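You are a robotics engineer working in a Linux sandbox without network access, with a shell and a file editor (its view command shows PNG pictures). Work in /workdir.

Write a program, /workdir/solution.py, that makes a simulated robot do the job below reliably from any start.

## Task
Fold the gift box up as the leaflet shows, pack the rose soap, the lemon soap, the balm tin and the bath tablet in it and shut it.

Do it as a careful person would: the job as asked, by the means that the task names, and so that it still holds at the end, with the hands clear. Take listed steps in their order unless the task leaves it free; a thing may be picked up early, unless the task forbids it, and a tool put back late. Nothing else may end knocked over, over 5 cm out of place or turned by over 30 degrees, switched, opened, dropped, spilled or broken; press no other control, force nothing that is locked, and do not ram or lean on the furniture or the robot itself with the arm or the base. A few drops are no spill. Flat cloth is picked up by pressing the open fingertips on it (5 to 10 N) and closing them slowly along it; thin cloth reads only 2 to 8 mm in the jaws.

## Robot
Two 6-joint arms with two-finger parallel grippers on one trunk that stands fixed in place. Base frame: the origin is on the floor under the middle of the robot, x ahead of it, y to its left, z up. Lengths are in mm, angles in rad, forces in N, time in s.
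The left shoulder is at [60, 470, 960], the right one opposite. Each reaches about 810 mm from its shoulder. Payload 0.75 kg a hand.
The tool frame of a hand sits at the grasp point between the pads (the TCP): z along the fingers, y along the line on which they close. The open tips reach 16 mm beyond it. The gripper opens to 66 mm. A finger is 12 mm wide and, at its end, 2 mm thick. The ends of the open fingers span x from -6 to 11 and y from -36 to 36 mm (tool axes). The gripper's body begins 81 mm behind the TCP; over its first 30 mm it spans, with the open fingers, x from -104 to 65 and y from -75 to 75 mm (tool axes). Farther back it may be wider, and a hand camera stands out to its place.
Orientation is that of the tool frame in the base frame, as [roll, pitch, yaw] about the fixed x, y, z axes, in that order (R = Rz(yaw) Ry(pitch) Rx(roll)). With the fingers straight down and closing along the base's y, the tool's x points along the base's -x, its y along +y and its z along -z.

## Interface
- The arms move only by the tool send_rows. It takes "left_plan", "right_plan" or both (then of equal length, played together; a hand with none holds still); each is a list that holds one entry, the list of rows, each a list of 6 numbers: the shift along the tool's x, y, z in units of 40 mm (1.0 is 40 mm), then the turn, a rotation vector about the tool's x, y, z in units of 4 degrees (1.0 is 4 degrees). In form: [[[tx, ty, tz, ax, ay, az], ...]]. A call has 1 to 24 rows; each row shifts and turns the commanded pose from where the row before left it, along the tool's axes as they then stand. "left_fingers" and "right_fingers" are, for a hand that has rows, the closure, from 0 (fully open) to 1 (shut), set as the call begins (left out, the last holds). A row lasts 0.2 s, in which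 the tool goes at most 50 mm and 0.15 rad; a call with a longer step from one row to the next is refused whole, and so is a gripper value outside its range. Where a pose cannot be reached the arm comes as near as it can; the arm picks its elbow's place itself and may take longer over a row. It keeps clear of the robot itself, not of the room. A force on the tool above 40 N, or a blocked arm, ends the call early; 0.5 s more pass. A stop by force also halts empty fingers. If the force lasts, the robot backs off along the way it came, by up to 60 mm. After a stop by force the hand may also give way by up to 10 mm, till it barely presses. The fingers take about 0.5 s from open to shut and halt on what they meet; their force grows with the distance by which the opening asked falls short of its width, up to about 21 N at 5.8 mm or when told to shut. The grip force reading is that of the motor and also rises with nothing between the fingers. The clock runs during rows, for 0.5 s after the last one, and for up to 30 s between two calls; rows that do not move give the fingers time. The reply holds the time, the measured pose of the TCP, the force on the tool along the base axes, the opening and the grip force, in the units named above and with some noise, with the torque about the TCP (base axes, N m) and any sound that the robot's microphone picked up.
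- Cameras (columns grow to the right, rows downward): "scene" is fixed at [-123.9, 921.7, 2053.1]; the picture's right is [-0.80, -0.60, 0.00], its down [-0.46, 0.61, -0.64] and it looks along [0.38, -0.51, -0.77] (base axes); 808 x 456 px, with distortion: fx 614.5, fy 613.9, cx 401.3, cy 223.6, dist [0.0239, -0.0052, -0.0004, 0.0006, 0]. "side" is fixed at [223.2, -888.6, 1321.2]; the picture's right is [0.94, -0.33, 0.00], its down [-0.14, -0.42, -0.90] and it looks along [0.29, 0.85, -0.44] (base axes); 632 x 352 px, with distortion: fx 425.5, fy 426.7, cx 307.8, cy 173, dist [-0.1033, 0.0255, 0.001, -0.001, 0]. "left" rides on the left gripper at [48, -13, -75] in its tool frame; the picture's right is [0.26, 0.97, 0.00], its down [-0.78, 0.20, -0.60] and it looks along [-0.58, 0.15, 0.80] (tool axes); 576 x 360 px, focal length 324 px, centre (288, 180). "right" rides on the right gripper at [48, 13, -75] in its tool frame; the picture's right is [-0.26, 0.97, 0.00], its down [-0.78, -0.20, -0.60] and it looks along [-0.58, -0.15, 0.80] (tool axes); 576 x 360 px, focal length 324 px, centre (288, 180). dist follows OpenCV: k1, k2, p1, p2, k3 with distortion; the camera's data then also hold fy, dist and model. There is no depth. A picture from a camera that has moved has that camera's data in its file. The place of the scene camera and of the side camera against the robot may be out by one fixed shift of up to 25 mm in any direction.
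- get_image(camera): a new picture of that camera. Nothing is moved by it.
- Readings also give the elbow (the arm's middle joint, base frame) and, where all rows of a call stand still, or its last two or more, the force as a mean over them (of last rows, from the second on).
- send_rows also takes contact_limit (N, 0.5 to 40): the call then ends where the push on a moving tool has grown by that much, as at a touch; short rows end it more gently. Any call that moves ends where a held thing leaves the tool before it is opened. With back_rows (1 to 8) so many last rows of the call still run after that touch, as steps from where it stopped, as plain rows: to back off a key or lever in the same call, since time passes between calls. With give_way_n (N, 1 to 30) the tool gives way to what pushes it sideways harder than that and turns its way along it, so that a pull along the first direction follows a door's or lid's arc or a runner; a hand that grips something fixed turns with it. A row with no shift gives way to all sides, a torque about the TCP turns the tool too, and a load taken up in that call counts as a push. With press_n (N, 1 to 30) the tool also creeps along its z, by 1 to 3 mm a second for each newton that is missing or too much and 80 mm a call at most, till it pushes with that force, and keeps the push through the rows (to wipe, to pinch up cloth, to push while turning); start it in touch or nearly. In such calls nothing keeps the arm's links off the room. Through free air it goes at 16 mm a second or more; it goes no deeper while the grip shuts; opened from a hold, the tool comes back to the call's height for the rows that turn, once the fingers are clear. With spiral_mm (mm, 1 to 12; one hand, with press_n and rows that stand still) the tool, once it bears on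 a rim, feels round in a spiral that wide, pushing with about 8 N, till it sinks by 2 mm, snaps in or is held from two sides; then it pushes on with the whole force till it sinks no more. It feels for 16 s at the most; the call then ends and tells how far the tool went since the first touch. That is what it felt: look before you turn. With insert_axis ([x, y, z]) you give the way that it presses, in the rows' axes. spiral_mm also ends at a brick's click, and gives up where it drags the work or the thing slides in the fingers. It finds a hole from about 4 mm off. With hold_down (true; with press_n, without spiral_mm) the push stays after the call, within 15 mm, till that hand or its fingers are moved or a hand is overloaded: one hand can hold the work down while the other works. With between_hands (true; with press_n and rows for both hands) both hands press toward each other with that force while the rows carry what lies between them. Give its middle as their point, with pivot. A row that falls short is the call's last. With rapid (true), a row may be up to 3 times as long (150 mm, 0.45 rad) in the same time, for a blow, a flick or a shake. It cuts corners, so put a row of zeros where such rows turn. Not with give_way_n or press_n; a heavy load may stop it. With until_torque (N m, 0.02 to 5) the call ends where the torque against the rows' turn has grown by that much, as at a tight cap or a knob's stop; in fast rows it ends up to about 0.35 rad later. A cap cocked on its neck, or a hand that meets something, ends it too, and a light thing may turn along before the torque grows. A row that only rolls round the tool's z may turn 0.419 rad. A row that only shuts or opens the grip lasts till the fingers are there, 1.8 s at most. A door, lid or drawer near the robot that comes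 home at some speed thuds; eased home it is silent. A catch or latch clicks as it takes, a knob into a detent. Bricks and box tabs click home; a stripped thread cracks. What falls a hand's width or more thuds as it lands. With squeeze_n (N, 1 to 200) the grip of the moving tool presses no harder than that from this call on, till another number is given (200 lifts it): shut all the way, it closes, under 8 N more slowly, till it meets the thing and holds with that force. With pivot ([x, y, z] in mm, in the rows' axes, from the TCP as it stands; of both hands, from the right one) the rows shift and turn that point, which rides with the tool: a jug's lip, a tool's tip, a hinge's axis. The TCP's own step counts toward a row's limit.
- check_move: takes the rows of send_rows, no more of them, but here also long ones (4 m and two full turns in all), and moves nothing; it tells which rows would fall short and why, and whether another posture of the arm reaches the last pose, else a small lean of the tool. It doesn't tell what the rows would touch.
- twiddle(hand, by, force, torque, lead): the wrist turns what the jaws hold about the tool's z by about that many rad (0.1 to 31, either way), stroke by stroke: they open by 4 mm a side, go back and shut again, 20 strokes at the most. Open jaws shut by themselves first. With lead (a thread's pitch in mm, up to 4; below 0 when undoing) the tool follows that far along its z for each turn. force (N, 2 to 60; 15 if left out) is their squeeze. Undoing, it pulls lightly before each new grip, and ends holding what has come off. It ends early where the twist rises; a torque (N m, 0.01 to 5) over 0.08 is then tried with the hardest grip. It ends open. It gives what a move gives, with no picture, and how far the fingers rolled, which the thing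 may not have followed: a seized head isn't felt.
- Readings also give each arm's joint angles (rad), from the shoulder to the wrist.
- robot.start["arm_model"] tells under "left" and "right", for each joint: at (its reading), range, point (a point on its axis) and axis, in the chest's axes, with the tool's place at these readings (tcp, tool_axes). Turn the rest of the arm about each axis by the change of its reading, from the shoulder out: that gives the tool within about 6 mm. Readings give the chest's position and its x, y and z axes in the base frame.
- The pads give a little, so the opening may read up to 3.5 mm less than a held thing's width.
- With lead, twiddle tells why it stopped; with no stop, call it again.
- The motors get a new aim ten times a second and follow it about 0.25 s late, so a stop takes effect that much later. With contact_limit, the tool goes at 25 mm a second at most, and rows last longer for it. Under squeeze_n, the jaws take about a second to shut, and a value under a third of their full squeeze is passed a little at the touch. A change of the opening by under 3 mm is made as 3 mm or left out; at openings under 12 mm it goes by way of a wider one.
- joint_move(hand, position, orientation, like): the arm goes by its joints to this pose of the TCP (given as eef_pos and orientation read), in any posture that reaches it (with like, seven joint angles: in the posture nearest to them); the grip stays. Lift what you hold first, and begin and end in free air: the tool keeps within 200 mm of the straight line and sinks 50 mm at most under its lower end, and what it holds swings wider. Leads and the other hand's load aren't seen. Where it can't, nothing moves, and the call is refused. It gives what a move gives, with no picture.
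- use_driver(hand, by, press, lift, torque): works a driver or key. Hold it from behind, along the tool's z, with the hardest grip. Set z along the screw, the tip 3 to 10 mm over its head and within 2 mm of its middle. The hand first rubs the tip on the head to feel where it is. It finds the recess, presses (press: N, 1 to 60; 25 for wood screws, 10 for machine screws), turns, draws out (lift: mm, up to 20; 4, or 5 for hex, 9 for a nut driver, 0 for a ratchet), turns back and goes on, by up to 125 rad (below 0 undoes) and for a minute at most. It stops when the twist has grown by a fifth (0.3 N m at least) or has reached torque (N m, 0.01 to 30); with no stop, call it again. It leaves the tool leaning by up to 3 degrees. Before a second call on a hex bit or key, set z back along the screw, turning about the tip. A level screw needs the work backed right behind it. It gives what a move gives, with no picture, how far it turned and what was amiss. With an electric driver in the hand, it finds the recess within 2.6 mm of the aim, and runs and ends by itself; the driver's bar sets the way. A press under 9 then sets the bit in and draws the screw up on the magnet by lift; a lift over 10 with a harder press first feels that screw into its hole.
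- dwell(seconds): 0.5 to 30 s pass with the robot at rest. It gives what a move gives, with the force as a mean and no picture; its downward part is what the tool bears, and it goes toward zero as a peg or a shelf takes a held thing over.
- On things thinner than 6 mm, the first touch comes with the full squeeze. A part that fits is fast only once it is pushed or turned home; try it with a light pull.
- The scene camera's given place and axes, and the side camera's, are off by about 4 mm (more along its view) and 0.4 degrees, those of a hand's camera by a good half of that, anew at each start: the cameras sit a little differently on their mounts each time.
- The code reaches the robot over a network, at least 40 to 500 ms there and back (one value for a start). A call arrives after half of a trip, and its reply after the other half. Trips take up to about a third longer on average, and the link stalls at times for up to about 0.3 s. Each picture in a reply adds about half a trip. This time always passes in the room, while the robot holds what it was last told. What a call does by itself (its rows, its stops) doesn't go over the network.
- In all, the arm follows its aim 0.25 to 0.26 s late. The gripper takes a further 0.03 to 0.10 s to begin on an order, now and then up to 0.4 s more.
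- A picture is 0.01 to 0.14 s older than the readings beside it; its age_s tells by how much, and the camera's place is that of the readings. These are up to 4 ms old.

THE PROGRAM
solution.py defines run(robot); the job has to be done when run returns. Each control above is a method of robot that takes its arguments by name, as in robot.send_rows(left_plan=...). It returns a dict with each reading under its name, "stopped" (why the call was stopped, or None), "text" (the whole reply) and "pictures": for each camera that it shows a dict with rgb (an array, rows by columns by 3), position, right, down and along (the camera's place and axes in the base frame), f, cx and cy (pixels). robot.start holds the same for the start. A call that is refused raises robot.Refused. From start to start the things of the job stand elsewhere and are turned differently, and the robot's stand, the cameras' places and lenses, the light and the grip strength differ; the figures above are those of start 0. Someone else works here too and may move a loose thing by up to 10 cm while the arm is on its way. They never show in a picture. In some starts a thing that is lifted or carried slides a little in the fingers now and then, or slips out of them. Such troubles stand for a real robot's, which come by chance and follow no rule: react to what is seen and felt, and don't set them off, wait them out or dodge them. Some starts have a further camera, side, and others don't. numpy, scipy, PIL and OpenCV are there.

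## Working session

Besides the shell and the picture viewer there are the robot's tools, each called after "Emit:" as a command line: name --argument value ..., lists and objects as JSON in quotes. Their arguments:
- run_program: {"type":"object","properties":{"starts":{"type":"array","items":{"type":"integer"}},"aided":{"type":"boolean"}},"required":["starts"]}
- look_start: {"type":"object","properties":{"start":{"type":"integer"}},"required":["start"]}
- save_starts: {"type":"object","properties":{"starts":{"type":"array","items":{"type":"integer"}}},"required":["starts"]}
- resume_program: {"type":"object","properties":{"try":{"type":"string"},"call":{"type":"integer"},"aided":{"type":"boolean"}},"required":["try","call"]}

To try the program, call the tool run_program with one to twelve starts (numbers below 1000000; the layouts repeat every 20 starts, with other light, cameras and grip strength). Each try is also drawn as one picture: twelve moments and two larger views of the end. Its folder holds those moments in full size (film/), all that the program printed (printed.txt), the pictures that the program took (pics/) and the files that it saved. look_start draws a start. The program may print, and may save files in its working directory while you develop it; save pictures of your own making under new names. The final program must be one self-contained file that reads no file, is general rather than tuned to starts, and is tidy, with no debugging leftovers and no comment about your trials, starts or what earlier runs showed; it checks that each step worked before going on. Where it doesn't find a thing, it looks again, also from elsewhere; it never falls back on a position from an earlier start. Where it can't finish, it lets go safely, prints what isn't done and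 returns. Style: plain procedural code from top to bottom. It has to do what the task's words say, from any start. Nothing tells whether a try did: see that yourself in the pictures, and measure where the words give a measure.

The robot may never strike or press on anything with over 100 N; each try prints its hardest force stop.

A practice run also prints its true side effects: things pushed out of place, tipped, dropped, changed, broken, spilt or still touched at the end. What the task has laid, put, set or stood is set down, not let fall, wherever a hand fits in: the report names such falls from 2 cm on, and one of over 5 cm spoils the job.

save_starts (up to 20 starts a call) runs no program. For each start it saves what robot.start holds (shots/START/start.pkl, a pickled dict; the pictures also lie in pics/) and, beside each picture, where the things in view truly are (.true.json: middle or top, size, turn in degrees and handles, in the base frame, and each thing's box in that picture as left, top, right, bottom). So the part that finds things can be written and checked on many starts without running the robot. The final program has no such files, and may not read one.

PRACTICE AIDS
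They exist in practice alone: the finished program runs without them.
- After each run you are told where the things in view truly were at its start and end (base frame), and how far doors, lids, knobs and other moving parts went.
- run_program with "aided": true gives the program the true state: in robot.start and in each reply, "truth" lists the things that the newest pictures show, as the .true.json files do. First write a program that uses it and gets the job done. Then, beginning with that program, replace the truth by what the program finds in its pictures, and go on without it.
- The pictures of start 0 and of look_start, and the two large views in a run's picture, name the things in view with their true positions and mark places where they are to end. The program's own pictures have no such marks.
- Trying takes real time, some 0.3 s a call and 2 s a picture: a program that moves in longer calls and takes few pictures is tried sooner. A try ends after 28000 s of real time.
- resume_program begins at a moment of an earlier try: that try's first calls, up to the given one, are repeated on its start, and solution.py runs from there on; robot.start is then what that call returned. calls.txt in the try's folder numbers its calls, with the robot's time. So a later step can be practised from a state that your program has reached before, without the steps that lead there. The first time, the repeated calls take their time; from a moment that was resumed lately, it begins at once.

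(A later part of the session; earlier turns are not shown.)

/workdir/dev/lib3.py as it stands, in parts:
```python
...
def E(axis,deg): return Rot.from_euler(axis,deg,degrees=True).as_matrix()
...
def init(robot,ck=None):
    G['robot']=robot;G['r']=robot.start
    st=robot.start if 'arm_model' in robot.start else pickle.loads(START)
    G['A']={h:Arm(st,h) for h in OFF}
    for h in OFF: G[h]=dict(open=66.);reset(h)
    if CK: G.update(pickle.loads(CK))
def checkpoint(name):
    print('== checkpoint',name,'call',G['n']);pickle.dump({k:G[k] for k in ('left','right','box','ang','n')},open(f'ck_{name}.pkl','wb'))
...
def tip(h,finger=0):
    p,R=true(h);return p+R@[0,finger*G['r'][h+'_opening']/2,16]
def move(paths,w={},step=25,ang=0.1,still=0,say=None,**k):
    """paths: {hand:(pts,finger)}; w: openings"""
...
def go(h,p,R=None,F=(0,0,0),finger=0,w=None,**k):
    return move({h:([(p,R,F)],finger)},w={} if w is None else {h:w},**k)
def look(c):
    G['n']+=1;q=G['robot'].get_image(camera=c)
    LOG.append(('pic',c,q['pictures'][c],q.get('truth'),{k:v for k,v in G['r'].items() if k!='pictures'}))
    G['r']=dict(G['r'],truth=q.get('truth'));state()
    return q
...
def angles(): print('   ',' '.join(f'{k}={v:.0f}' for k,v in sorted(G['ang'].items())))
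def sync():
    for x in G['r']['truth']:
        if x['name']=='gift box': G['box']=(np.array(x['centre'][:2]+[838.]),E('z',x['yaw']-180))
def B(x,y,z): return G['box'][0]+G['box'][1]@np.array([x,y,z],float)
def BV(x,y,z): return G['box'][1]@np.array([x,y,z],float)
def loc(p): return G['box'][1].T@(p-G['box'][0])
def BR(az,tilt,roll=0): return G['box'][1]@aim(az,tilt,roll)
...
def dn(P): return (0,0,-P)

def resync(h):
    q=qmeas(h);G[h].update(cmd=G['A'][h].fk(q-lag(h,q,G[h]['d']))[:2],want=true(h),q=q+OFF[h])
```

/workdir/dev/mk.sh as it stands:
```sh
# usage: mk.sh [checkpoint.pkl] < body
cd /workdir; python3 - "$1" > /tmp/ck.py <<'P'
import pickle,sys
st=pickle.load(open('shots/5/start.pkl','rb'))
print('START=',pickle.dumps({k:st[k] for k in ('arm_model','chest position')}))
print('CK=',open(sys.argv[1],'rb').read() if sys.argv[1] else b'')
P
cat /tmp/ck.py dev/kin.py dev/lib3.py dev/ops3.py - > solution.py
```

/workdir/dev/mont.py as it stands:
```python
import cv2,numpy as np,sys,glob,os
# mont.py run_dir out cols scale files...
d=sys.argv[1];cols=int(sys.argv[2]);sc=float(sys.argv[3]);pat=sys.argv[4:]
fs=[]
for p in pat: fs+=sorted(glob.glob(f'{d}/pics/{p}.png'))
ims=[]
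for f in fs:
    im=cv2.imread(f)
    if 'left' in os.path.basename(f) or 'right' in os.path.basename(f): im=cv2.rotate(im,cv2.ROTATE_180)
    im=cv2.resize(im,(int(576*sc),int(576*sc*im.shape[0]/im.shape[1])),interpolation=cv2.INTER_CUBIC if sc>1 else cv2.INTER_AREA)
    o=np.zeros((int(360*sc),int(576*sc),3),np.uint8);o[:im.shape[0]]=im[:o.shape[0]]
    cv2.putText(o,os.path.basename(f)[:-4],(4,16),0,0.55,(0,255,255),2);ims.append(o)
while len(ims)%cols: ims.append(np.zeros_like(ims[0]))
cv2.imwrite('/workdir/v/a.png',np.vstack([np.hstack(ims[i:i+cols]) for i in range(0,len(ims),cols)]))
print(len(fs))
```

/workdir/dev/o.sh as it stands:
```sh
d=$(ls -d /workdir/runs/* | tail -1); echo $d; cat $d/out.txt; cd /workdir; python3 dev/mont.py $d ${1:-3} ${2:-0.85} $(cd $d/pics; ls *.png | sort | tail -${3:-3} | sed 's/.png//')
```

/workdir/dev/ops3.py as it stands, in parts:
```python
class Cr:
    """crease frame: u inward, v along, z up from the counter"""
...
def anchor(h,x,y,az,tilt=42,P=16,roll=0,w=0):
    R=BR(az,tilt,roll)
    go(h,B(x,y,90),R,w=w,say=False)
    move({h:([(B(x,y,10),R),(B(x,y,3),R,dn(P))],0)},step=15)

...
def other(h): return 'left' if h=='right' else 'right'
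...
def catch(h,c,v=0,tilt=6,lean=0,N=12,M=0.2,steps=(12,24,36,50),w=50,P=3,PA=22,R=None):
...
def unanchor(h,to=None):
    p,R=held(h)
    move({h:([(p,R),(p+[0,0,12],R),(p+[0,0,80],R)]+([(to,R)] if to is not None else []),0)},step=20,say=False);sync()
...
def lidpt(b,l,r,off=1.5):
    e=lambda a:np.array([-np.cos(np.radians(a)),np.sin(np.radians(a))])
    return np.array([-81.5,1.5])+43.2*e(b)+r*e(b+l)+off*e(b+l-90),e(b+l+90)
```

View /workdir/v/a.png

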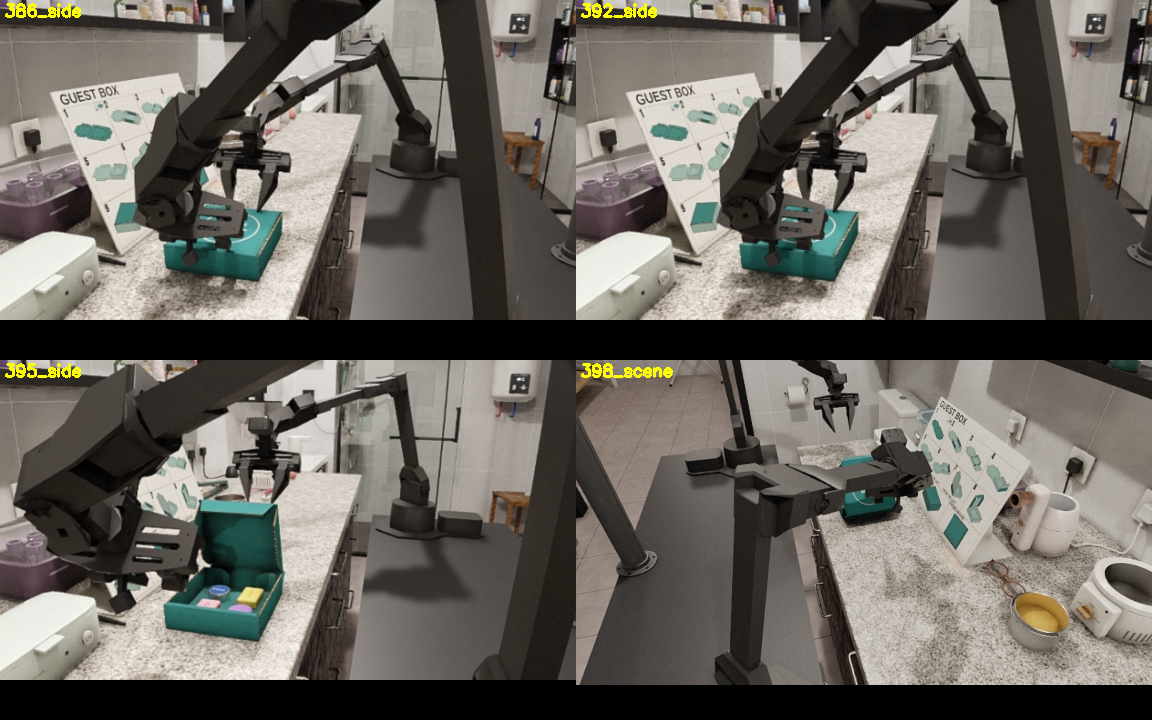

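```bash
cd /workdir; for r in 052 053 054; do echo == $r; sed -n '/^def run/,$p' runs/${r}_start5/solution.py; cat runs/${r}_start5/out.txt | cut -c1-200; done
```

```text
== 052
def run(robot):
    init(robot);look('scene');sync()
    k=dict(th=30,rb=25,steps=(90,130,150,170),Mend=0.3)
    anchor('left',15,-188,-90,tilt=38,P=20,w=50)
    sweep('right',NWING,-50,*catch('right',NWING,-35,lean=20),**k)
    go('right',B(-60,-300,120),say=False);unanchor('left')
    anchor('left',-15,-188,-90,tilt=38,P=20,w=50)
    sweep('right',FWING,50,*catch('right',FWING,35,lean=20),**k)
    checkpoint('wings');look('side')
    go('right',B(0,-340,120),say=False);unanchor('left')
    anchor('left',0,-185,-90,tilt=38,P=20,w=50)
    du,z0,R=catch('right',FLAP,0,tilt=18,w=24)
    sweep('right',FLAP,0,du,z0,FLAP.R(22),**k)
    checkpoint('flap');look('side');print([x['name'] for x in G['r']['truth']])
l [  15 -188    3] e[-3  2 -2] F[ 3 -1 24] o50  | 398,101 y0 
r [-106 -235    6] e[35 -6 19] F[ 0  0 -2] o50 l [  15 -188    3] e[-3  2 -2] F[10 -1 24] o50  | 398,101 y0 
z0 5.7 du 35.4
r [ -70 -235   13] e[48 -8 31] F[ 0  1 -2] o50 l [  15 -188    3] e[-3  2 -2] F[ 7  3 22] o50  | 398,101 y0 
r [ -68 -235   20] e[48 -9 30] F[-1 -1 -2] o50 l [  15 -188    3] e[-3  2 -2] F[ 9  0 22] o50  | 398,101 y0 
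r [ -63 -235   28] e[ 43 -12  26] F[ 0  0 -1] o50 l [  15 -188    3] e[-4  2 -2] F[ 7  3 20] o50  | 398,101 y0 
r [ -51 -235   37] e[ 31 -10  18] F[-3 -2  1] o50 l [  15 -188    3] e[-4  2 -2] F[ 9 -1 23] o50  | 398,101 y0 
r [ -79 -235   30] e[10  7 20] F[4 2 0] o50 l [  15 -188    3] e[-3  2 -2] F[ 4 -2 23] o50  | 398,101 y0 
r [ -16 -250   21] e[17 -5 12] F[-4 -2  2] o50  | 398,101 y0 
r [ -12 -250   13] e[16 -7 13] F[-3 -7  6] o50  | 398,101 y0 
    fw=90 iw=100 lbe=92 lfe=99 ls=90 rbe=88 rfe=90 rs=90 wt=80
l [ -15 -188    3] e[-4  2 -2] F[ 2  0 26] o50  | 398,101 y0 
r [ 106 -235    4] e[-29  32  11] F[-4 -2  0] o50 l [ -15 -188    3] e[-4  3 -1] F[-5 -2 23] o50  | 398,101 y0 
z0 4.0 du 28.7
r [  77 -235   11] e[-28  33  20] F[ 2  0 -2] o50 l [ -15 -188    3] e[-4  3 -1] F[-10   0  21] o50  | 398,101 y0 
r [  75 -235   18] e[-31  34  18] F[ 5  2 -2] o50 l [ -15 -188    3] e[-4  3 -1] F[-9  2 21] o50  | 398,101 y0 
r [  70 -235   26] e[-31  29  12] F[3 3 0] o50 l [ -15 -188    3] e[-4  3 -1] F[-7 -1 25] o50  | 398,101 y0 
r [  58 -235   35] e[-23  23  10] F[ 2  2 -1] o50 l [ -15 -188    3] e[-4  3 -1] F[-6  0 23] o50  | 398,101 y0 
r [  85 -235   28] e[ 9  6 23] F[-4 -2  1] o50 l [ -15 -188    3] e[-4  2 -2] F[ 0  0 26] o50  | 398,101 y0 
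r [  22 -250   19] e[-4 12 17] F[5 4 4] o50  | 398,101 y0 
r [  19 -250   11] e[ 1 14 24] F[ 0 -2 18] o50  | 398,101 y0 
    fw=90 iw=100 lbe=92 lfe=99 ls=90 rbe=88 rfe=90 rs=90 wt=80
== checkpoint wings call 213
l [   0 -185    3] e[ 0  5 -2] F[ 0  2 25] o50  | 398,101 y0 
r [   0 -312    4] e[-8 32 17] F[ 1  0 -1] o24 l [   0 -185    3] e[ 0  4 -2] F[ 0  9 25] o50  | 398,101 y0 
z0 3.8 du 32.5
r [   0 -279   11] e[-9 40 27] F[ 0 -2 -5] o24 l [   0 -185    3] e[ 0  4 -2] F[ 0  9 23] o50  | 398,101 y0 
r [   0 -277   18] e[-9 36 22] F[ 0 -4 -8] o24 l [   0 -185    3] e[ 0  4 -2] F[ 0 12 23] o50  | 398,101 y0 
r [   0 -272   26] e[-11  29  16] F[ 0 -4 -8] o24 l [   0 -185    3] e[ 0  4 -2] F[ 0 12 23] o50  | 398,101 y0 
r [   0 -260   35] e[-8 15 11] F[ -9 -17  -3] o24 l [   0 -185    3] e[ 1  4 -1] F[ 1  8 19] o50  | 398,101 y0 
r [   0 -287   28] e[ 9  7 20] F[ 4  2 -1] o24 l [   0 -185    3] e[ 1  5 -2] F[-1  1 23] o50  | 398,101 y0 
r [   0 -225   19] e[17 -1 35] F[-15 -29  18] o24  | 402,106 y1 
!! stopped in row 3 (right hand): the force on the tool passed its limit at 40 N (the readings are from after the stop) (hand on the other arm); the commanded pose is now the measured one ['stops so f
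r [   0 -221   11] e[20 -6 38] F[2 0 0] o24  | 402,106 y1 
!! None ['stops so far: 1, the hardest at 40 N']
    fw=90 iw=100 lbe=92 lfe=99 ls=90 rbe=88 rfe=90 rs=90 wt=80
== checkpoint flap call 234
['gift box', 'rose soap', 'gift box inside', 'lemon soap', 'balm tin', 'bath tablet', 'gift box lid', 'gift box back wall', 'gift box left lid wing', 'gift box lid flap', 'gift box right lid wing', 'g
== 053
def run(robot):
    init(robot);look('scene');sync();resync('right')
    k=dict(th=30,rb=25,steps=(90,130,150,170),Mend=0.3)
    anchor('left',15,-188,-90,tilt=38,P=20,w=50)
    sweep('right',NWING,-50,*catch('right',NWING,-35,lean=20),**k)
    if G['ang'].get('rlw',0)<30: return
    go('right',B(-60,-300,120),say=False);unanchor('left')
    anchor('left',-15,-188,-90,tilt=38,P=20,w=50)
    sweep('right',FWING,50,*catch('right',FWING,35,lean=20),**k)
    checkpoint('wings');look('side')
    go('right',B(0,-340,120),say=False);unanchor('left')
    anchor('left',0,-180,-90,tilt=38,P=20,w=50)
    du,z0,R=catch('right',FLAP,0,tilt=18,w=24)
    sweep('right',FLAP,0,du,z0,FLAP.R(30),**k)
    checkpoint('flap');look('side')
l [  15 -188    3] e[-3  2 -2] F[ 3 -1 24] o50  | 398,101 y0 
r [-106 -235    3] e[-2  1  0] F[-13   1   1] o52 l [  15 -188    3] e[-3  2 -2] F[12 -1 24] o50  | 398,101 y0 
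z0 3.3 du -2.4
r [-108 -235   11] e[ 1  1 -1] F[-17  -2  -5] o53 l [  15 -188    3] e[-3  2 -2] F[12 -2 22] o50  | 397,101 y0 rlw=10 
r [-106 -235   17] e[1 1 1] F[-17  -3  -2] o52 l [  15 -188    3] e[-3  2 -2] F[ 8  2 22] o50  | 397,101 y0 rlw=25 
r [-101 -235   26] e[17  0 12] F[-7  2  6] o51 l [  15 -188    3] e[-3  2 -2] F[ 8  1 21] o50  | 397,101 y0 rlw=74 
r [ -89 -235   35] e[ 23 -11   0] F[-2 -2  0] o50 l [  15 -188    3] e[-3  2 -2] F[ 8 -1 23] o50  | 397,101 y0 rlw=37 
r [-116 -235   28] e[1 3 2] F[3 2 0] o50 l [  15 -188    3] e[-3  2 -1] F[-1  2 20] o50  | 397,101 y0 
r [ -53 -250   19] e[4 2 1] F[-3  3  6] o50  | 397,101 y0 rlw=150 
r [ -50 -250   11] e[ 3  0 -1] F[-2  0 10] o50  | 397,101 y0 rlw=172 
    fw=90 iw=100 lbe=92 lfe=99 ls=90 rbe=88 rfe=90 rlw=89 rs=90 wt=80
l [ -15 -188    3] e[-3  2 -2] F[ 2  0 24] o50  | 397,101 y0 
r [ 106 -235    4] e[1 1 0] F[12 -4  3] o52 l [ -15 -188    3] e[-3  3 -1] F[-8  1 21] o50  | 397,101 y0 
z0 3.7 du -1.4
r [ 107 -235   11] e[-14  14   2] F[ 5  2 -1] o50 l [ -15 -188    3] e[-3  3 -2] F[-6 -4 20] o50  | 397,101 y0 
r [ 105 -235   18] e[-40  34  -4] F[ 3  3 -1] o50 l [ -15 -188    3] e[-3  3 -2] F[-9  0 21] o50  | 397,101 y0 
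r [ 100 -235   26] e[-40  30  -9] F[ 6  2 -1] o50 l [ -15 -188    3] e[-3  3 -2] F[-8  1 24] o50  | 397,101 y0 
r [  88 -235   35] e[-33  24 -12] F[ 4  4 -1] o50 l [ -15 -188    3] e[-3  3 -2] F[-5  0 23] o50  | 397,101 y0 
r [ 115 -235   28] e[0 4 2] F[-4 -3  0] o50 l [ -15 -188    3] e[-3  3 -2] F[ 0  2 24] o50  | 397,101 y0 
r [  53 -250   19] e[-18   7 -11] F[4 2 0] o50  | 397,101 y0 
r [  49 -250   11] e[-16   7  -5] F[-2 -3 16] o49  | 397,101 y0 
    fw=90 iw=100 lbe=92 lfe=99 ls=90 rbe=88 rfe=90 rlw=89 rs=90 wt=80
== checkpoint wings call 213
l [   0 -180    3] e[ 1  5 -2] F[ 1  0 26] o50  | 398,101 y0 
r [   0 -312    1] e[-4 -1  0] F[ -2 -16   2] o26 l [   0 -180    3] e[ 1  5 -2] F[ 0  9 21] o50  | 397,101 y0 
z0 1.0 du -0.6
r [   0 -312    8] e[-3  0  1] F[ -2 -19  -1] o27 l [   0 -180    3] e[ 1  5 -2] F[-1 11 23] o50  | 397,101 y0 lf=14 
r [   0 -310   15] e[-21  44  12] F[ 0  0 -1] o24 l [   0 -180    3] e[ 1  5 -2] F[ 1 10 23] o50  | 397,101 y0 lf=4 
r [   0 -305   23] e[-21  37   6] F[-1  0 -3] o24 l [   0 -180    3] e[ 1  5 -2] F[ 2  6 22] o50  | 397,101 y0 
r [   0 -293   32] e[-17  26   2] F[-2 -3  0] o24 l [   0 -180    3] e[ 1  5 -2] F[ 2  5 22] o50  | 397,101 y0 
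r [   0 -320   25] e[0 5 4] F[ 3  3 -1] o24 l [   0 -180    3] e[ 1  5 -1] F[-1  1 23] o50  | 397,101 y0 
r [   0 -258   16] e[-13  11  -5] F[-2 -1  2] o24  | 397,101 y0 
r [   0 -254    8] e[-12   8  -4] F[-2 -3  8] o24  | 397,101 y0 
    fw=90 iw=100 lbe=92 lf=4 lfe=99 ls=90 rbe=88 rfe=90 rlw=89 rs=90 wt=80
== checkpoint flap call 234
== 054
def run(robot):
    init(robot);look('scene');sync()
    k=dict(th=24,rb=25,steps=(90,130,150,170),Mend=0.3)
    go('right',B(60,-260,120),say=False)
    sweep('right',FWING,50,*catch('right',FWING,35,lean=20,N=18),**k)
    checkpoint('wings');look('side')
    go('right',B(0,-340,120),say=False);unanchor('left')
    anchor('left',0,-180,-90,tilt=38,P=20,w=50)
    du,z0,R=catch('right',FLAP,0,tilt=10,w=24,N=18)
    sweep('right',FLAP,0,du,z0,FLAP.R(30),**k)
    checkpoint('flap');look('side')
r [ 106 -235    4] e[0 3 0] F[18 -4  2] o53 l [ -15 -188    3] e[-4  3 -1] F[-15   4  23] o50  | 398,101 y0 llw=0 
z0 3.9 du -0.1
r [ 106 -235   11] e[-1  2  2] F[21 -3 -3] o53 l [ -15 -188    3] e[-4  3 -1] F[-16   2  24] o50  | 399,101 y-1 llw=16 
r [ 104 -235   18] e[-2  2  4] F[22 -3  3] o53 l [ -15 -188    3] e[-4  3 -1] F[-16   1  25] o50  | 399,101 y-1 llw=33 
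r [ 100 -235   24] e[-3  2  4] F[16  1  4] o52 l [ -15 -188    3] e[-4  3 -2] F[-9  0 26] o50  | 399,101 y-1 llw=44 
r [  94 -235   30] e[-2  2  2] F[13  2  4] o51 l [ -15 -188    3] e[-4  3 -2] F[-7  2 24] o50  | 399,101 y-1 llw=56 
r [ 117 -235   22] e[0 3 2] F[-4 -2  1] o50 l [ -15 -188    3] e[-4  3 -2] F[ 1  1 25] o50  | 399,101 y-1 llw=25 
r [  51 -250   19] e[-19   8  -9] F[ 3  3 -1] o50  | 399,101 y-1 
r [  48 -250   11] e[-17   7  -5] F[-2 -2 15] o49  | 399,101 y-1 
    fw=90 iw=100 lbe=92 lfe=99 llw=25 ls=90 rbe=88 rfe=90 rlw=89 rs=90 wt=80
== checkpoint wings call 231
l [   0 -180    3] e[ 1  5 -1] F[ 3 -1 23] o50  | 399,101 y-1 
r [   0 -312    1] e[-3 -1  0] F[ -2 -23   0] o28 l [   0 -180    3] e[ 1  5 -2] F[ 1 14 26] o50  | 398,101 y-1 
z0 0.5 du -0.7
r [   0 -312    8] e[-3  0  0] F[ -4 -26  -2] o28 l [   0 -180    3] e[ 1  5 -2] F[ 2 14 23] o50  | 398,101 y0 lf=11 
r [   0 -310   14] e[-28  59  21] F[-2 -2  2] o24 l [   0 -180    3] e[ 1  5 -2] F[ 3 12 24] o50  | 398,101 y0 lf=38 
r [   0 -306   21] e[-21  42  14] F[-2 -2 -1] o24 l [   0 -180    3] e[ 1  5 -2] F[ 1 10 25] o50  | 398,101 y0 
r [   0 -301   27] e[-15  28  10] F[-4 -2  0] o24 l [   0 -180    3] e[ 1  5 -1] F[ 0  7 24] o50  | 398,101 y0 
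r [   0 -323   18] e[0 6 4] F[ 3  3 -1] o24 l [   0 -180    3] e[ 1  5 -1] F[ 0  1 24] o50  | 398,101 y0 
r [   0 -258   16] e[-5  8 -1] F[ 1 -1  3] o24  | 398,101 y0 lf=160 
r [   0 -254    8] e[-7  6  0] F[-2 -4 14] o24  | 398,101 y0 lf=172 
    fw=90 iw=100 lbe=92 lf=90 lfe=99 llw=25 ls=90 rbe=88 rfe=90 rlw=89 rs=90 wt=80
== checkpoint flap call 252
```

```bash
cd /workdir; cat >> dev/ops3.py <<'E'
LID=Cr(0,-124.7,90,90,187.3,'l')
def wing(h,s,rb=22,y=-243,Mend=0.2,end=170):
    R=BR(90,45,90);fb=-1 if (R[:,1]@[0,0,1])>0 else 1;ax=R[:,2]
    p=B(s*94,y,1)
    go(h,p-ax*110,R,finger=fb,w=66,say=False);move({h:([(p-ax*8,R),(p,R,dn(3))],fb)},step=15)
    anchor(other(h),s*10,-175,-90,tilt=38,P=20,w=50)
    def pt(t):
        a=np.radians(t);e=np.array([np.cos(a),np.sin(a)]);n=np.array([-e[1],e[0]])
        q=np.array([72,1.5])+rb*e-1.5*n+[7*np.clip((180-t)/30,0,1),-np.interp(t,(0,45,90),(20,12,0))]
        f=n*np.interp(t,(30,130,170),(0.1,0.12,Mend))/rb*1e3
        return B(s*q[0],y+np.interp(t,(60,100),(0,10)),max(q[1],1)),R,BV(s*f[0],0,f[1])
    th=45
    for t in (70,100,130,150,end): move({h:([pt(a) for a in np.linspace(th,t,5)[1:]],fb)},step=6);th=t
    move({h:([pt(a)[:2] for a in (150,120,90)]+[(B(s*100,-300,80),R)],fb)},step=10,say=False);look(h);sync();angles()
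    unanchor(other(h))
def flap(h,rb=22,end=112):
    R=BR(90,45,90);fb=-1 if (R[:,1]@[0,0,1])>0 else 1;ax=R[:,2]
    p=B(0,-295,1)
    go(h,p-ax*110,R,finger=fb,w=66,say=False);move({h:([(p-ax*8,R),(p,R,dn(3))],fb)},step=15)
    anchor(other(h),0,-185,-90,tilt=38,P=20,w=50)
    for y,z,f in ((-290,3,(3,3)),(-283,10,(4,2)),(-279.5,20,(4,0)),(-271,22,(4,-1))): go(h,B(0,y,z),R,BV(0,*f),finger=fb,step=4)
    move({h:([(B(0,-290,20),R),(B(0,-330,60),R)],fb)},step=10,say=False);look(h);sync();angles()
    unanchor(other(h))
E
sh dev/mk.sh runs/053_start5/ck_wings.pkl <<'E'
def run(robot):
    init(robot);look('scene');sync()
    go('right',B(0,-340,120),say=False);unanchor('left')
    anchor('left',0,-20,-90,tilt=30,P=18)
    catch('right',LID,0,tilt=12,N=7,M=0.2,steps=(6,20,35,50),w=30)
    go('right',B(0,-340,160),say=False);look('side');angles();unanchor('left');checkpoint('lifted')
    wing('right',1);look('side')
    flap('right');look('side');checkpoint('lidparts')
E
```

```text
(no output)
```

Emit:
resume_program --try "053_start5" --call 213 --aided true

```text
start 5: the program ran to its end; ended at 484 s after 42 calls; force stops 1, the hardest at 48 N; side effects: none; picture: runs/061_start5/film.png
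truly, at the start (base frame, mm): gift box middle [410.0, -100.0, 839.0], turned 180.0 degrees; rose soap middle [441.0, 216.0, 847.0], turned -105.0 degrees; gift box inside top [410.0, -102.0, 841.0], turned 180.0 degrees; lemon soap middle [341.0, 139.0, 847.0], turned -80.0 degrees; balm tin middle [426.0, 142.0, 847.0], turned -7.0 degrees; bath tablet middle [355.0, 224.0, 847.0], turned -4.0 degrees; gift box right front ear middle [312.0, 5.0, 839.0], turned to -0.0 degrees (shut 90.0, open 0.0); gift box right side middle [312.0, -100.0, 839.0], turned to 0.0 degrees (shut 90.0, open 0.0); gift box front wall middle [410.0, 3.0, 839.0], turned to -0.0 degrees (shut 90.0, open 0.0); gift box wall top middle [410.0, 28.0, 839.0], turned to 0.0 degrees (shut 90.0, open 0.0); gift box inner wall middle [410.0, 52.0, 839.0], turned to 0.0 degrees (shut 90.0, open 0.0); gift box right back ear middle [312.0, -203.0, 839.0], turned to 0.0 degrees (shut 90.0, open 0.0); UV steriliser start button middle [543.0, 300.0, 868.0], slid to -0.0 (shut 0.0, open 2.0); gift box back wall middle [410.0, -204.0, 839.0], turned to -0.0 degrees (shut 90.0, open 0.0); gift box left front ear middle [508.0, 5.0, 839.0], turned to -0.0 degrees (shut 90.0, open 0.0); gift box left side middle [508.0, -100.0, 839.0], turned to 0.0 degrees (shut 90.0, open 0.0)
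truly, at the end (base frame, mm): gift box middle [410.0, 97.0, 839.0], turned 174.0 degrees; rose soap middle [411.0, 110.0, 860.0], turned -26.0 degrees; gift box inside top [410.0, 95.0, 841.0], turned 174.0 degrees; lemon soap middle [375.0, 70.0, 850.0], turned -95.0 degrees; balm tin middle [432.0, 62.0, 850.0], turned -7.0 degrees; bath tablet middle [379.0, 132.0, 850.0], turned 2.0 degrees; gift box lid flap middle [378.0, -194.0, 863.0], turned to 20.9 degrees (shut 90.0, open 0.0); gift box lid middle [388.0, -103.0, 847.0], turned to 5.9 degrees (shut 90.0, open 0.0); gift box right lid wing middle [316.0, -96.0, 864.0], turned to 89.2 degrees (shut 90.0, open 0.0); gift box back wall middle [399.0, -6.0, 839.0], turned to 0.0 degrees (shut 90.0, open 0.0); gift box left lid wing middle [476.0, -115.0, 848.0], turned to 0.3 degrees (shut 90.0, open 0.0); gift box right back ear middle [349.0, 24.0, 861.0], turned to 87.4 degrees (shut 90.0, open 0.0); gift box left back ear middle [454.0, 14.0, 861.0], turned to 91.2 degrees (shut 90.0, open 0.0); gift box left side middle [486.0, 88.0, 861.0], turned to 88.6 degrees (shut 90.0, open 0.0); gift box right side middle [333.0, 105.0, 861.0], turned to 88.6 degrees (shut 90.0, open 0.0); gift box leaflet middle [637.0, -16.0, 977.0], turned -90.0 degrees
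truly, parts that move: gift box right front ear turns from 90 (shut) to 0 (open) degrees: -0 at the start, -0 to -0 on the way, -0 at the end; gift box right side turns from 90 (shut) to 0 (open) degrees: 0 at the start, 0 to 88.6 on the way, 88.6 at the end; gift box front wall turns from 90 (shut) to 0 (open) degrees: -0 at the start, -0 to 89.4 on the way, 89.4 at the end; gift box wall top turns from 90 (shut) to 0 (open) degrees: 0 at the start, 0 to 80.6 on the way, 80.6 at the end; gift box inner wall turns from 90 (shut) to 0 (open) degrees: 0 at the start, 0 to 98.4 on the way, 98.4 at the end; gift box right back ear turns from 90 (shut) to 0 (open) degrees: 0 at the start, 0 to 87.5 on the way, 87.4 at the end; UV steriliser start button slides from 0 (shut) to 2 (open) mm: -0 at the start, -0 to -0 on the way, -0 at the end; gift box back wall turns from 90 (shut) to 0 (open) degrees: -0 at the start, -2.2 to 1.5 on the way, 0 at the end
```

```bash
cd /workdir; sh dev/o.sh 3 0.8 5
```

```text
/workdir/runs/061_start5
l [  0 -20   3] e[-1  4  0] F[ 0  3 25] o0  | 397,101 y0 
r [   0 -312    0] e[-4  0  0] F[ 1 -8  3] o32 l [  0 -20   3] e[ 0  4 -1] F[ 0  6 26] o0  | 398,101 y0 
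z0 0.3 du -0.2
r [   0 -311   20] e[-4 -1 -1] F[ -4 -12  -2] o32 l [  0 -20   3] e[ 0  4 -1] F[ 0  7 28] o0  | 398,101 y0 
r [   0 -301   64] e[-3  0  3] F[ -4 -12   1] o32 l [  0 -20   3] e[ 0  4 -1] F[ 0  7 29] o0  | 398,101 y0 lf=4 
r [   0 -278  108] e[-3  1  3] F[ -6 -15   8] o32 l [  0 -20   3] e[ 0  4 -1] F[ 2  7 27] o0  | 398,101 y0 
r [   0 -245  144] e[-3  3  4] F[ -6 -13  10] o31 l [  0 -20   3] e[ 0  4 -1] F[ 0  7 28] o0  | 398,101 y0 
r [   0 -312   76] e[0 4 4] F[4 3 0] o30 l [  0 -20   3] e[0 4 0] F[-1  2 29] o0  | 398,101 y0 lf=1 
    fw=90 iw=100 lbe=92 lf=1 lfe=90 ls=90 rbe=88 rfe=90 rlw=89 rs=90 wt=80
== checkpoint lifted call 230
r [  94 -243    1] e[-2  2  1] F[-6 -6  6] o66  | 398,101 y0 l=16 
l [  10 -175    3] e[-1  0  6] F[ 1  0 26] o50  | 398,101 y0 l=10 
r [  88 -240   16] e[ -1  -5 -12] F[ 12   0 -11] o66  | 401,99 y-1 llw=2 
r [  77 -233   23] e[  6 -18 -16] F[13 -5 -9] o66  | 405,96 y-3 l=12 
r [  66 -233   19] e[  8 -22 -16] F[14 -6 -7] o66  | 407,95 y-5 l=10 
r [  61 -233   14] e[ 13 -23 -12] F[16 -4 -3] o66  | 408,95 y-6 
r [  53 -233    7] e[ 20 -23  -5] F[16 -2  0] o66  | 408,95 y-6 
!! stopped in row 15 (left hand): the force on the tool passed its limit at 48 N (the readings are from after the stop); the commanded pose is now the measured one []
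    bw=-2 fw=90 iw=100 l=2 lbe=92 lf=1 lfe=90 llw=2 ls=90 rbe=88 rfe=90 rlw=89 rs=90 wt=80
r [   0 -295    1] e[-4 -7  1] F[-15 -22  28] o66  | 410,96 y-6 
l [   0 -185    3] e[-1  2 -2] F[ 1 -1 21] o50  | 409,97 y-6 lf=16 l=1 
r [   0 -290    3] e[ 0 -6 -1] F[ -8 -15  10] o66  | 409,97 y-6 lf=23 
r [   0 -283   10] e[-1 -3 -5] F[-1 -7 -4] o66  | 409,97 y-6 lf=38 
r [   0 -279   20] e[ -1  -5 -13] F[ 4 -4 -9] o66  | 410,97 y-6 lf=44 
r [   0 -271   22] e[ -2 -13 -15] F[ -5 -15  -2] o66  | 410,97 y-6 lf=47 
    bw=0 fw=90 iw=100 l=1 lbe=92 lf=21 lfe=90 llw=2 ls=90 rbe=88 rfe=90 rlw=89 rs=90 wt=80
== checkpoint lidparts call 255
5
```

View /workdir/v/a.png

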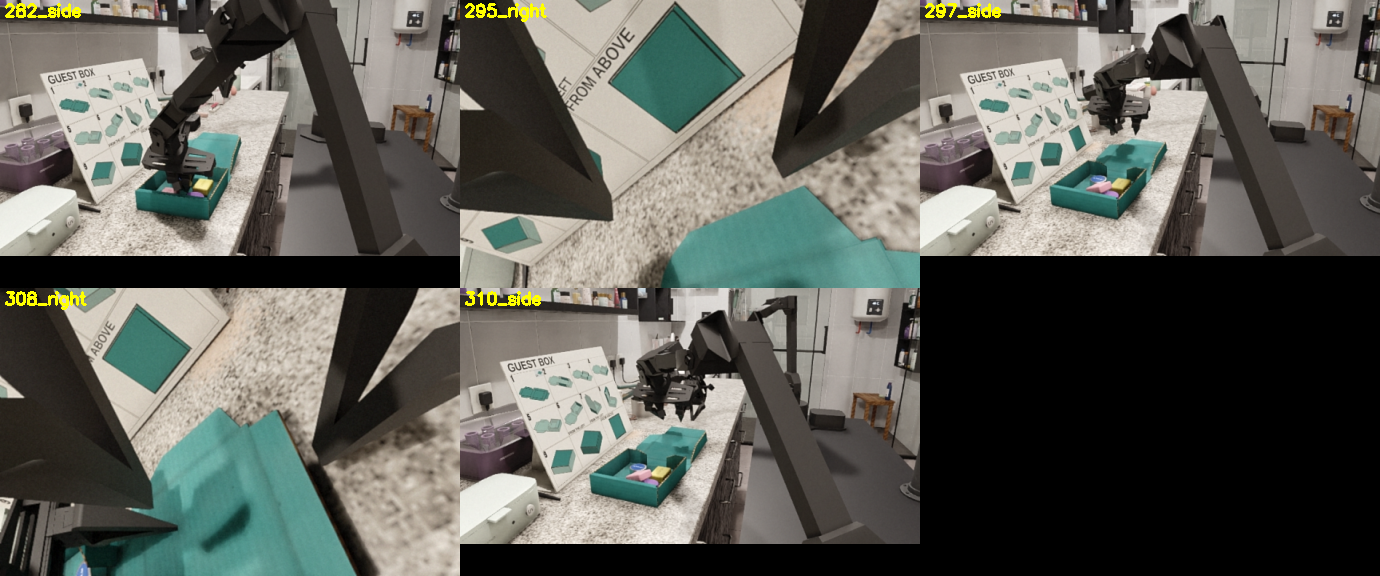

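```bash
cd /workdir; python3 - <<'E'
s=open('dev/ops3.py').read()
s=s[:s.index('LID=Cr(')]
s+='''LID=Cr(0,-124.7,90,90,187.3,'l')
def LF(b,l):
    """lid frame: origin, matrix with columns x, t (along the lid), n (inward)"""
    a=np.radians(b+l);return B(0,*lidpt(b,l,0,0)[0]),np.array([BV(1,0,0),BV(0,-np.cos(a),np.sin(a)),BV(0,np.sin(a),np.cos(a))]).T
def backwall(h):
    c=LID;fb=-c.fa;u=BV(0,1,0);R=c.R(12);L=c.L
    go(h,c.P(-L-8,60),R,finger=fb,w=30,say=False)
    move({h:([(c.P(-L-8,6),R),(c.P(-L-8,0),R,dn(12))],fb)},step=12,say=False);z0=loc(tip(h,fb))[2]
    move({h:([(c.P(-L-8,z0),R,dn(3)),(c.P(-L+2,z0),R,u*3+dn(3)),(c.P(-L,z0),R,u*7+dn(3))],fb)},step=3,still=1)
    def pt(t):
        o,M=LF(0,t);return o+M@[0,L,0]+[0,0,z0-1.5],c.R(np.interp(t,(10,50),(12,35))),M@[0,-np.interp(t,(20,50),(6,2)),1]
    move({h:([pt(t) for t in (3,6,12,20,30,40,50,55)],fb)},step=10)
    def Q(b,l,F,r=162,n=0):
        o,M=LF(b,l);return o+M@[0,r,n],c.R(max(90-b-l,-5)),M@[0,F,0]
    move({h:([Q(0,55,0,187,12),Q(0,55,0,162,10)],0)},step=10,say=False)
    move({h:([Q(0,55,0)],0)},w={h:0},still=3)
    for seq in ([(0,55,4),(15,55,7)],[(30,50,6),(45,45,6)],[(60,40,6)],[(45,30,0),(28,25,0)]):
        move({h:([Q(*a) for a in seq],0)},step=8);look('side');angles()
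    move({h:([Q(28,25,0)],0)},w={h:66},still=2);move({h:([Q(28,25,0,215)],0)},say=False)
def wing(h,s,b,l,end=110):
    o,M=LF(b,l);tilt=90-b-l
    def R(a):
        y=M@[s*np.sin(np.radians(a)),0,-np.cos(np.radians(a))]*s;z=-M[:,1];return np.array([np.cross(y,z),y,z]).T
    if R(90)[:,1]@BR(90,tilt,0)[:,1]<0: R0=R;R=lambda a:R0(a)@E('z',180)
    fa=1 if R(90)[:,1]@M[:,0]*s>0 else -1
    def P(u,n,r=108): return o+M@[s*(72+u),r,n]
    def arc(a,rr=22): return P(rr*np.cos(np.radians(a)),rr*np.sin(np.radians(a))),R(a)
    go(h,P(22,0,215),R(0),w=66,say=False);go(h,*arc(0),step=15);go(h,*arc(0),w=0,still=3)
    for a in (30,60,90,end): move({h:([arc(t) for t in np.linspace(a-30+(10 if a==end else 0),a,4)[1:]],0)},step=8)
    look('side');angles()
    move({h:([arc(80),arc(55)],0)},step=8,say=False);go(h,*arc(55),w=24,still=1,say=False);go(h,P(13,18,200),say=False)
    look('side');angles();checkpoint('twist%d'%s)
    move({h:([(P(36,10,200),R(135)),(P(36,10),R(135)),(P(36,46),R(135))],fa)},w={h:66},step=15)
    for u,n,a,w,F in ((22,32,135,50,(-2,0)),(8,29,135,46,(-5,0)),(-4,26,140,38,(-5,0)),(-14,19,160,24,(-3,0)),(-22,6,180,0,(0,0))):
        go(h,P(u,n),R(a),M@[s*F[0],0,F[1]],finger=fa,w=w,step=4,still=2 if w==0 else 0)
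    look('side');angles()
    go(h,P(-22,30),R(170),finger=fa,w=40,step=8);go(h,P(-22,40,205),R(170),finger=fa,w=50,say=False);look('side');angles()
'''
open('dev/ops3.py','w').write(s)
E
sh dev/mk.sh runs/050_start5/ck_front.pkl <<'E'
def run(robot):
    init(robot);resync('right');look('scene');sync()
    unanchor('right',B(0,-300,120))
    anchor('left',0,0,-90,tilt=30,P=22,w=50)
    backwall('right');look('side');angles();checkpoint('back')
E
```

```text
(no output)
```

Emit:
resume_program --try "050_start5" --call 128 --aided true

```text
start 5: the program ran to its end; ended at 289 s after 21 calls; force stops 0; side effects: guest box is still touched; picture: runs/062_start5/film.png
truly, at the start (base frame, mm): gift box middle [410.0, -100.0, 839.0], turned 180.0 degrees; rose soap middle [441.0, 216.0, 847.0], turned -105.0 degrees; gift box inside top [410.0, -102.0, 841.0], turned 180.0 degrees; lemon soap middle [341.0, 139.0, 847.0], turned -80.0 degrees; balm tin middle [426.0, 142.0, 847.0], turned -7.0 degrees; bath tablet middle [355.0, 224.0, 847.0], turned -4.0 degrees; gift box right front ear middle [312.0, 5.0, 839.0], turned to -0.0 degrees (shut 90.0, open 0.0); gift box right side middle [312.0, -100.0, 839.0], turned to 0.0 degrees (shut 90.0, open 0.0); gift box front wall middle [410.0, 3.0, 839.0], turned to -0.0 degrees (shut 90.0, open 0.0); gift box wall top middle [410.0, 28.0, 839.0], turned to 0.0 degrees (shut 90.0, open 0.0); gift box inner wall middle [410.0, 52.0, 839.0], turned to 0.0 degrees (shut 90.0, open 0.0); gift box right back ear middle [312.0, -203.0, 839.0], turned to 0.0 degrees (shut 90.0, open 0.0); UV steriliser start button middle [543.0, 300.0, 868.0], slid to -0.0 (shut 0.0, open 2.0); gift box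 back wall middle [410.0, -204.0, 839.0], turned to -0.0 degrees (shut 90.0, open 0.0); gift box left front ear middle [508.0, 5.0, 839.0], turned to -0.0 degrees (shut 90.0, open 0.0); gift box left side middle [508.0, -100.0, 839.0], turned to 0.0 degrees (shut 90.0, open 0.0)
truly, at the end (base frame, mm): gift box middle [378.0, -85.0, 839.0], turned -179.0 degrees; rose soap middle [441.0, 216.0, 847.0], turned -105.0 degrees; gift box inside top [378.0, -87.0, 841.0], turned -179.0 degrees; lemon soap middle [341.0, 139.0, 847.0], turned -80.0 degrees; balm tin middle [426.0, 142.0, 847.0], turned -7.0 degrees; bath tablet middle [355.0, 224.0, 847.0], turned -4.0 degrees; gift box inner wall middle [376.0, -10.0, 862.0], turned to 99.1 degrees (shut 90.0, open 0.0); gift box front wall middle [376.0, -3.0, 861.0], turned to 89.4 degrees (shut 90.0, open 0.0); gift box wall top middle [376.0, -6.0, 883.0], turned to 79.8 degrees (shut 90.0, open 0.0); gift box right side middle [301.0, -87.0, 861.0], turned to 88.5 degrees (shut 90.0, open 0.0); gift box left side middle [455.0, -83.0, 861.0], turned to 88.5 degrees (shut 90.0, open 0.0); gift box left front ear middle [426.0, -5.0, 862.0], turned to 89.5 degrees (shut 90.0, open 0.0); gift box right back ear middle [328.0, -165.0, 861.0], turned to 87.7 degrees (shut 90.0, open 0.0); gift box left back ear middle [433.0, -161.0, 861.0], turned to 91.4 degrees (shut 90.0, open 0.0); gift box back wall middle [381.0, -188.0, 840.0], turned to 0.1 degrees (shut 90.0, open 0.0); gift box lid flap middle [386.0, -380.0, 840.0], turned to 0.1 degrees (shut 90.0, open 0.0)
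truly, parts that move: gift box right front ear turns from 90 (shut) to 0 (open) degrees: -0 at the start, -74.3 to 162.4 on the way, 89.5 at the end; gift box right side turns from 90 (shut) to 0 (open) degrees: 0 at the start, 0 to 159.7 on the way, 88.5 at the end; gift box front wall turns from 90 (shut) to 0 (open) degrees: -0 at the start, -0 to 91.1 on the way, 89.4 at the end; gift box wall top turns from 90 (shut) to 0 (open) degrees: 0 at the start, 0 to 97.3 on the way, 79.8 at the end; gift box inner wall turns from 90 (shut) to 0 (open) degrees: 0 at the start, -0.3 to 102.4 on the way, 99.1 at the end; gift box right back ear turns from 90 (shut) to 0 (open) degrees: 0 at the start, -67.9 to 170.4 on the way, 87.7 at the end; UV steriliser start button slides from 0 (shut) to 2 (open) mm: -0 at the start, -0 to -0 on the way, -0 at the end; gift box back wall turns from 90 (shut) to 0 (open) degrees: -0 at the start, -0 to 0.1 on the way, 0.1 at the end
```

```bash
cd /workdir; sh dev/o.sh 3 0.8 5
```

```text
/workdir/runs/062_start5
l [0 0 3] e[-3  5 -3] F[ 3 -2 24] o50  | 378,-85 y1 
r [   0 -312    0] e[-3 -9  0] F[-14 -15  28] o32  | 378,-85 y1 
r [   0 -232  154] e[ -3   2 -11] F[ 1  1 -2] o30  | 378,-85 y1 
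r [   0 -218  134] e[ 0 -3 -9] F[0 0 1] o0  | 378,-85 y1 
r [   0 -179  165] e[ 6 -7 -2] F[-3 -1 -1] o0  | 378,-85 y1 
    fw=90 iw=100 lbe=92 lfe=90 ls=90 rbe=88 rfe=90 rs=90 wt=80
r [   0 -112  194] e[ 4 -1 -1] F[-3 -2 -2] o0  | 378,-85 y1 
    fw=90 iw=100 lbe=92 lfe=90 ls=90 rbe=88 rfe=90 rs=90 wt=80
r [  0 -75 198] e[3 1 0] F[-3 -4 -2] o0  | 378,-85 y1 
    fw=90 iw=100 lbe=92 lfe=90 ls=90 rbe=88 rfe=90 rs=90 wt=80
r [   0 -217  151] e[ 1 -4 -9] F[1 0 1] o0  | 378,-85 y1 
    fw=90 iw=100 lbe=92 lfe=90 ls=90 rbe=88 rfe=90 rs=90 wt=80
r [   0 -217  151] e[  0  -4 -11] F[1 0 1] o66  | 378,-85 y1 
    fw=90 iw=100 lbe=92 lfe=90 ls=90 rbe=88 rfe=90 rs=90 wt=80
== checkpoint back call 149
5
```

View /workdir/v/a.png

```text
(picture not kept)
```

```bash
cd /workdir; sh dev/mk.sh runs/050_start5/ck_front.pkl <<'E'
def run(robot):
    init(robot);look('scene');sync()
    unanchor('right',B(0,-300,120));resync('right')
    anchor('left',0,0,-90,tilt=30,P=22,w=50)
    backwall('right');look('side');angles();checkpoint('back')
E
```

```text
(no output)
```

Emit:
resume_program --try "050_start5" --call 128 --aided true

```text
start 5: the program ran to its end; ended at 288 s after 21 calls; force stops 0; side effects: guest box is still touched; picture: runs/063_start5/film.png
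truly, at the start (base frame, mm): gift box middle [410.0, -100.0, 839.0], turned 180.0 degrees; rose soap middle [441.0, 216.0, 847.0], turned -105.0 degrees; gift box inside top [410.0, -102.0, 841.0], turned 180.0 degrees; lemon soap middle [341.0, 139.0, 847.0], turned -80.0 degrees; balm tin middle [426.0, 142.0, 847.0], turned -7.0 degrees; bath tablet middle [355.0, 224.0, 847.0], turned -4.0 degrees; gift box right front ear middle [312.0, 5.0, 839.0], turned to -0.0 degrees (shut 90.0, open 0.0); gift box right side middle [312.0, -100.0, 839.0], turned to 0.0 degrees (shut 90.0, open 0.0); gift box front wall middle [410.0, 3.0, 839.0], turned to -0.0 degrees (shut 90.0, open 0.0); gift box wall top middle [410.0, 28.0, 839.0], turned to 0.0 degrees (shut 90.0, open 0.0); gift box inner wall middle [410.0, 52.0, 839.0], turned to 0.0 degrees (shut 90.0, open 0.0); gift box right back ear middle [312.0, -203.0, 839.0], turned to 0.0 degrees (shut 90.0, open 0.0); UV steriliser start button middle [543.0, 300.0, 868.0], slid to -0.0 (shut 0.0, open 2.0); gift box back wall middle [410.0, -204.0, 839.0], turned to -0.0 degrees (shut 90.0, open 0.0); gift box left front ear middle [508.0, 5.0, 839.0], turned to -0.0 degrees (shut 90.0, open 0.0); gift box left side middle [508.0, -100.0, 839.0], turned to 0.0 degrees (shut 90.0, open 0.0)
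truly, at the end (base frame, mm): gift box middle [379.0, -85.0, 839.0], turned -178.0 degrees; rose soap middle [441.0, 216.0, 847.0], turned -105.0 degrees; gift box inside top [379.0, -86.0, 841.0], turned -178.0 degrees; lemon soap middle [341.0, 139.0, 847.0], turned -80.0 degrees; balm tin middle [426.0, 142.0, 847.0], turned -7.0 degrees; bath tablet middle [355.0, 224.0, 847.0], turned -4.0 degrees; gift box inner wall middle [377.0, -10.0, 862.0], turned to 99.1 degrees (shut 90.0, open 0.0); gift box front wall middle [377.0, -3.0, 861.0], turned to 89.4 degrees (shut 90.0, open 0.0); gift box wall top middle [377.0, -6.0, 883.0], turned to 79.8 degrees (shut 90.0, open 0.0); gift box right side middle [302.0, -87.0, 861.0], turned to 88.5 degrees (shut 90.0, open 0.0); gift box left side middle [456.0, -83.0, 861.0], turned to 88.5 degrees (shut 90.0, open 0.0); gift box left front ear middle [427.0, -5.0, 862.0], turned to 89.5 degrees (shut 90.0, open 0.0); gift box right back ear middle [328.0, -165.0, 861.0], turned to 87.7 degrees (shut 90.0, open 0.0); gift box left back ear middle [434.0, -161.0, 861.0], turned to 91.4 degrees (shut 90.0, open 0.0); gift box back wall middle [382.0, -188.0, 839.0], turned to 0.0 degrees (shut 90.0, open 0.0); gift box lid flap middle [387.0, -373.0, 887.0], turned to 1.2 degrees (shut 90.0, open 0.0)
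truly, parts that move: gift box right front ear turns from 90 (shut) to 0 (open) degrees: -0 at the start, -0 to -0 on the way, -0 at the end; gift box right side turns from 90 (shut) to 0 (open) degrees: 0 at the start, 0 to 88.5 on the way, 88.5 at the end; gift box front wall turns from 90 (shut) to 0 (open) degrees: -0 at the start, -0 to 89.4 on the way, 89.4 at the end; gift box wall top turns from 90 (shut) to 0 (open) degrees: 0 at the start, 0 to 79.8 on the way, 79.8 at the end; gift box inner wall turns from 90 (shut) to 0 (open) degrees: 0 at the start, 0 to 99.7 on the way, 99.1 at the end; gift box right back ear turns from 90 (shut) to 0 (open) degrees: 0 at the start, 0 to 87.7 on the way, 87.7 at the end; UV steriliser start button slides from 0 (shut) to 2 (open) mm: -0 at the start, -0 to -0 on the way, -0 at the end; gift box back wall turns from 90 (shut) to 0 (open) degrees: -0 at the start, -0 to 0.2 on the way, 0 at the end
```

```bash
cd /workdir; sh dev/o.sh 3 0.8 5
```

```text
/workdir/runs/063_start5
l [0 0 3] e[-4  5 -3] F[ 1  1 25] o50  | 379,-85 y1 
r [   0 -312    0] e[-2  0  1] F[-4 -8  2] o31  | 379,-85 y1 wt=80 
r [   0 -232  153] e[-2 -1  1] F[-2 -2  1] o30  | 379,-85 y2 lf=3 l=54 
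r [   0 -218  134] e[ 2 -1  1] F[0 1 2] o0  | 379,-85 y2 
r [   0 -179  165] e[ 6 -5  8] F[-2 -1 -1] o0  | 379,-85 y2 
    fw=90 iw=100 l=16 lbe=92 lf=1 lfe=99 ls=90 rbe=88 rfe=90 rs=90 wt=80
r [   0 -112  194] e[ 3  1 10] F[-3 -3 -2] o0  | 379,-85 y2 
    fw=90 iw=100 l=16 lbe=92 lf=1 lfe=99 ls=90 rbe=88 rfe=90 rs=90 wt=80
r [  0 -75 198] e[ 1  3 10] F[-3 -4 -2] o0  | 379,-85 y2 
    fw=90 iw=100 l=16 lbe=92 lf=1 lfe=99 ls=90 rbe=88 rfe=90 rs=90 wt=80
r [   0 -217  151] e[ 1 -1  1] F[0 1 1] o0  | 379,-85 y2 
    fw=90 iw=100 l=16 lbe=92 lf=1 lfe=99 ls=90 rbe=88 rfe=90 rs=90 wt=80
r [   0 -217  151] e[ 1 -1  0] F[1 0 1] o66  | 379,-85 y2 
    fw=90 iw=100 l=16 lbe=92 lf=1 lfe=99 ls=90 rbe=88 rfe=90 rs=90 wt=80
== checkpoint back call 149
5
```

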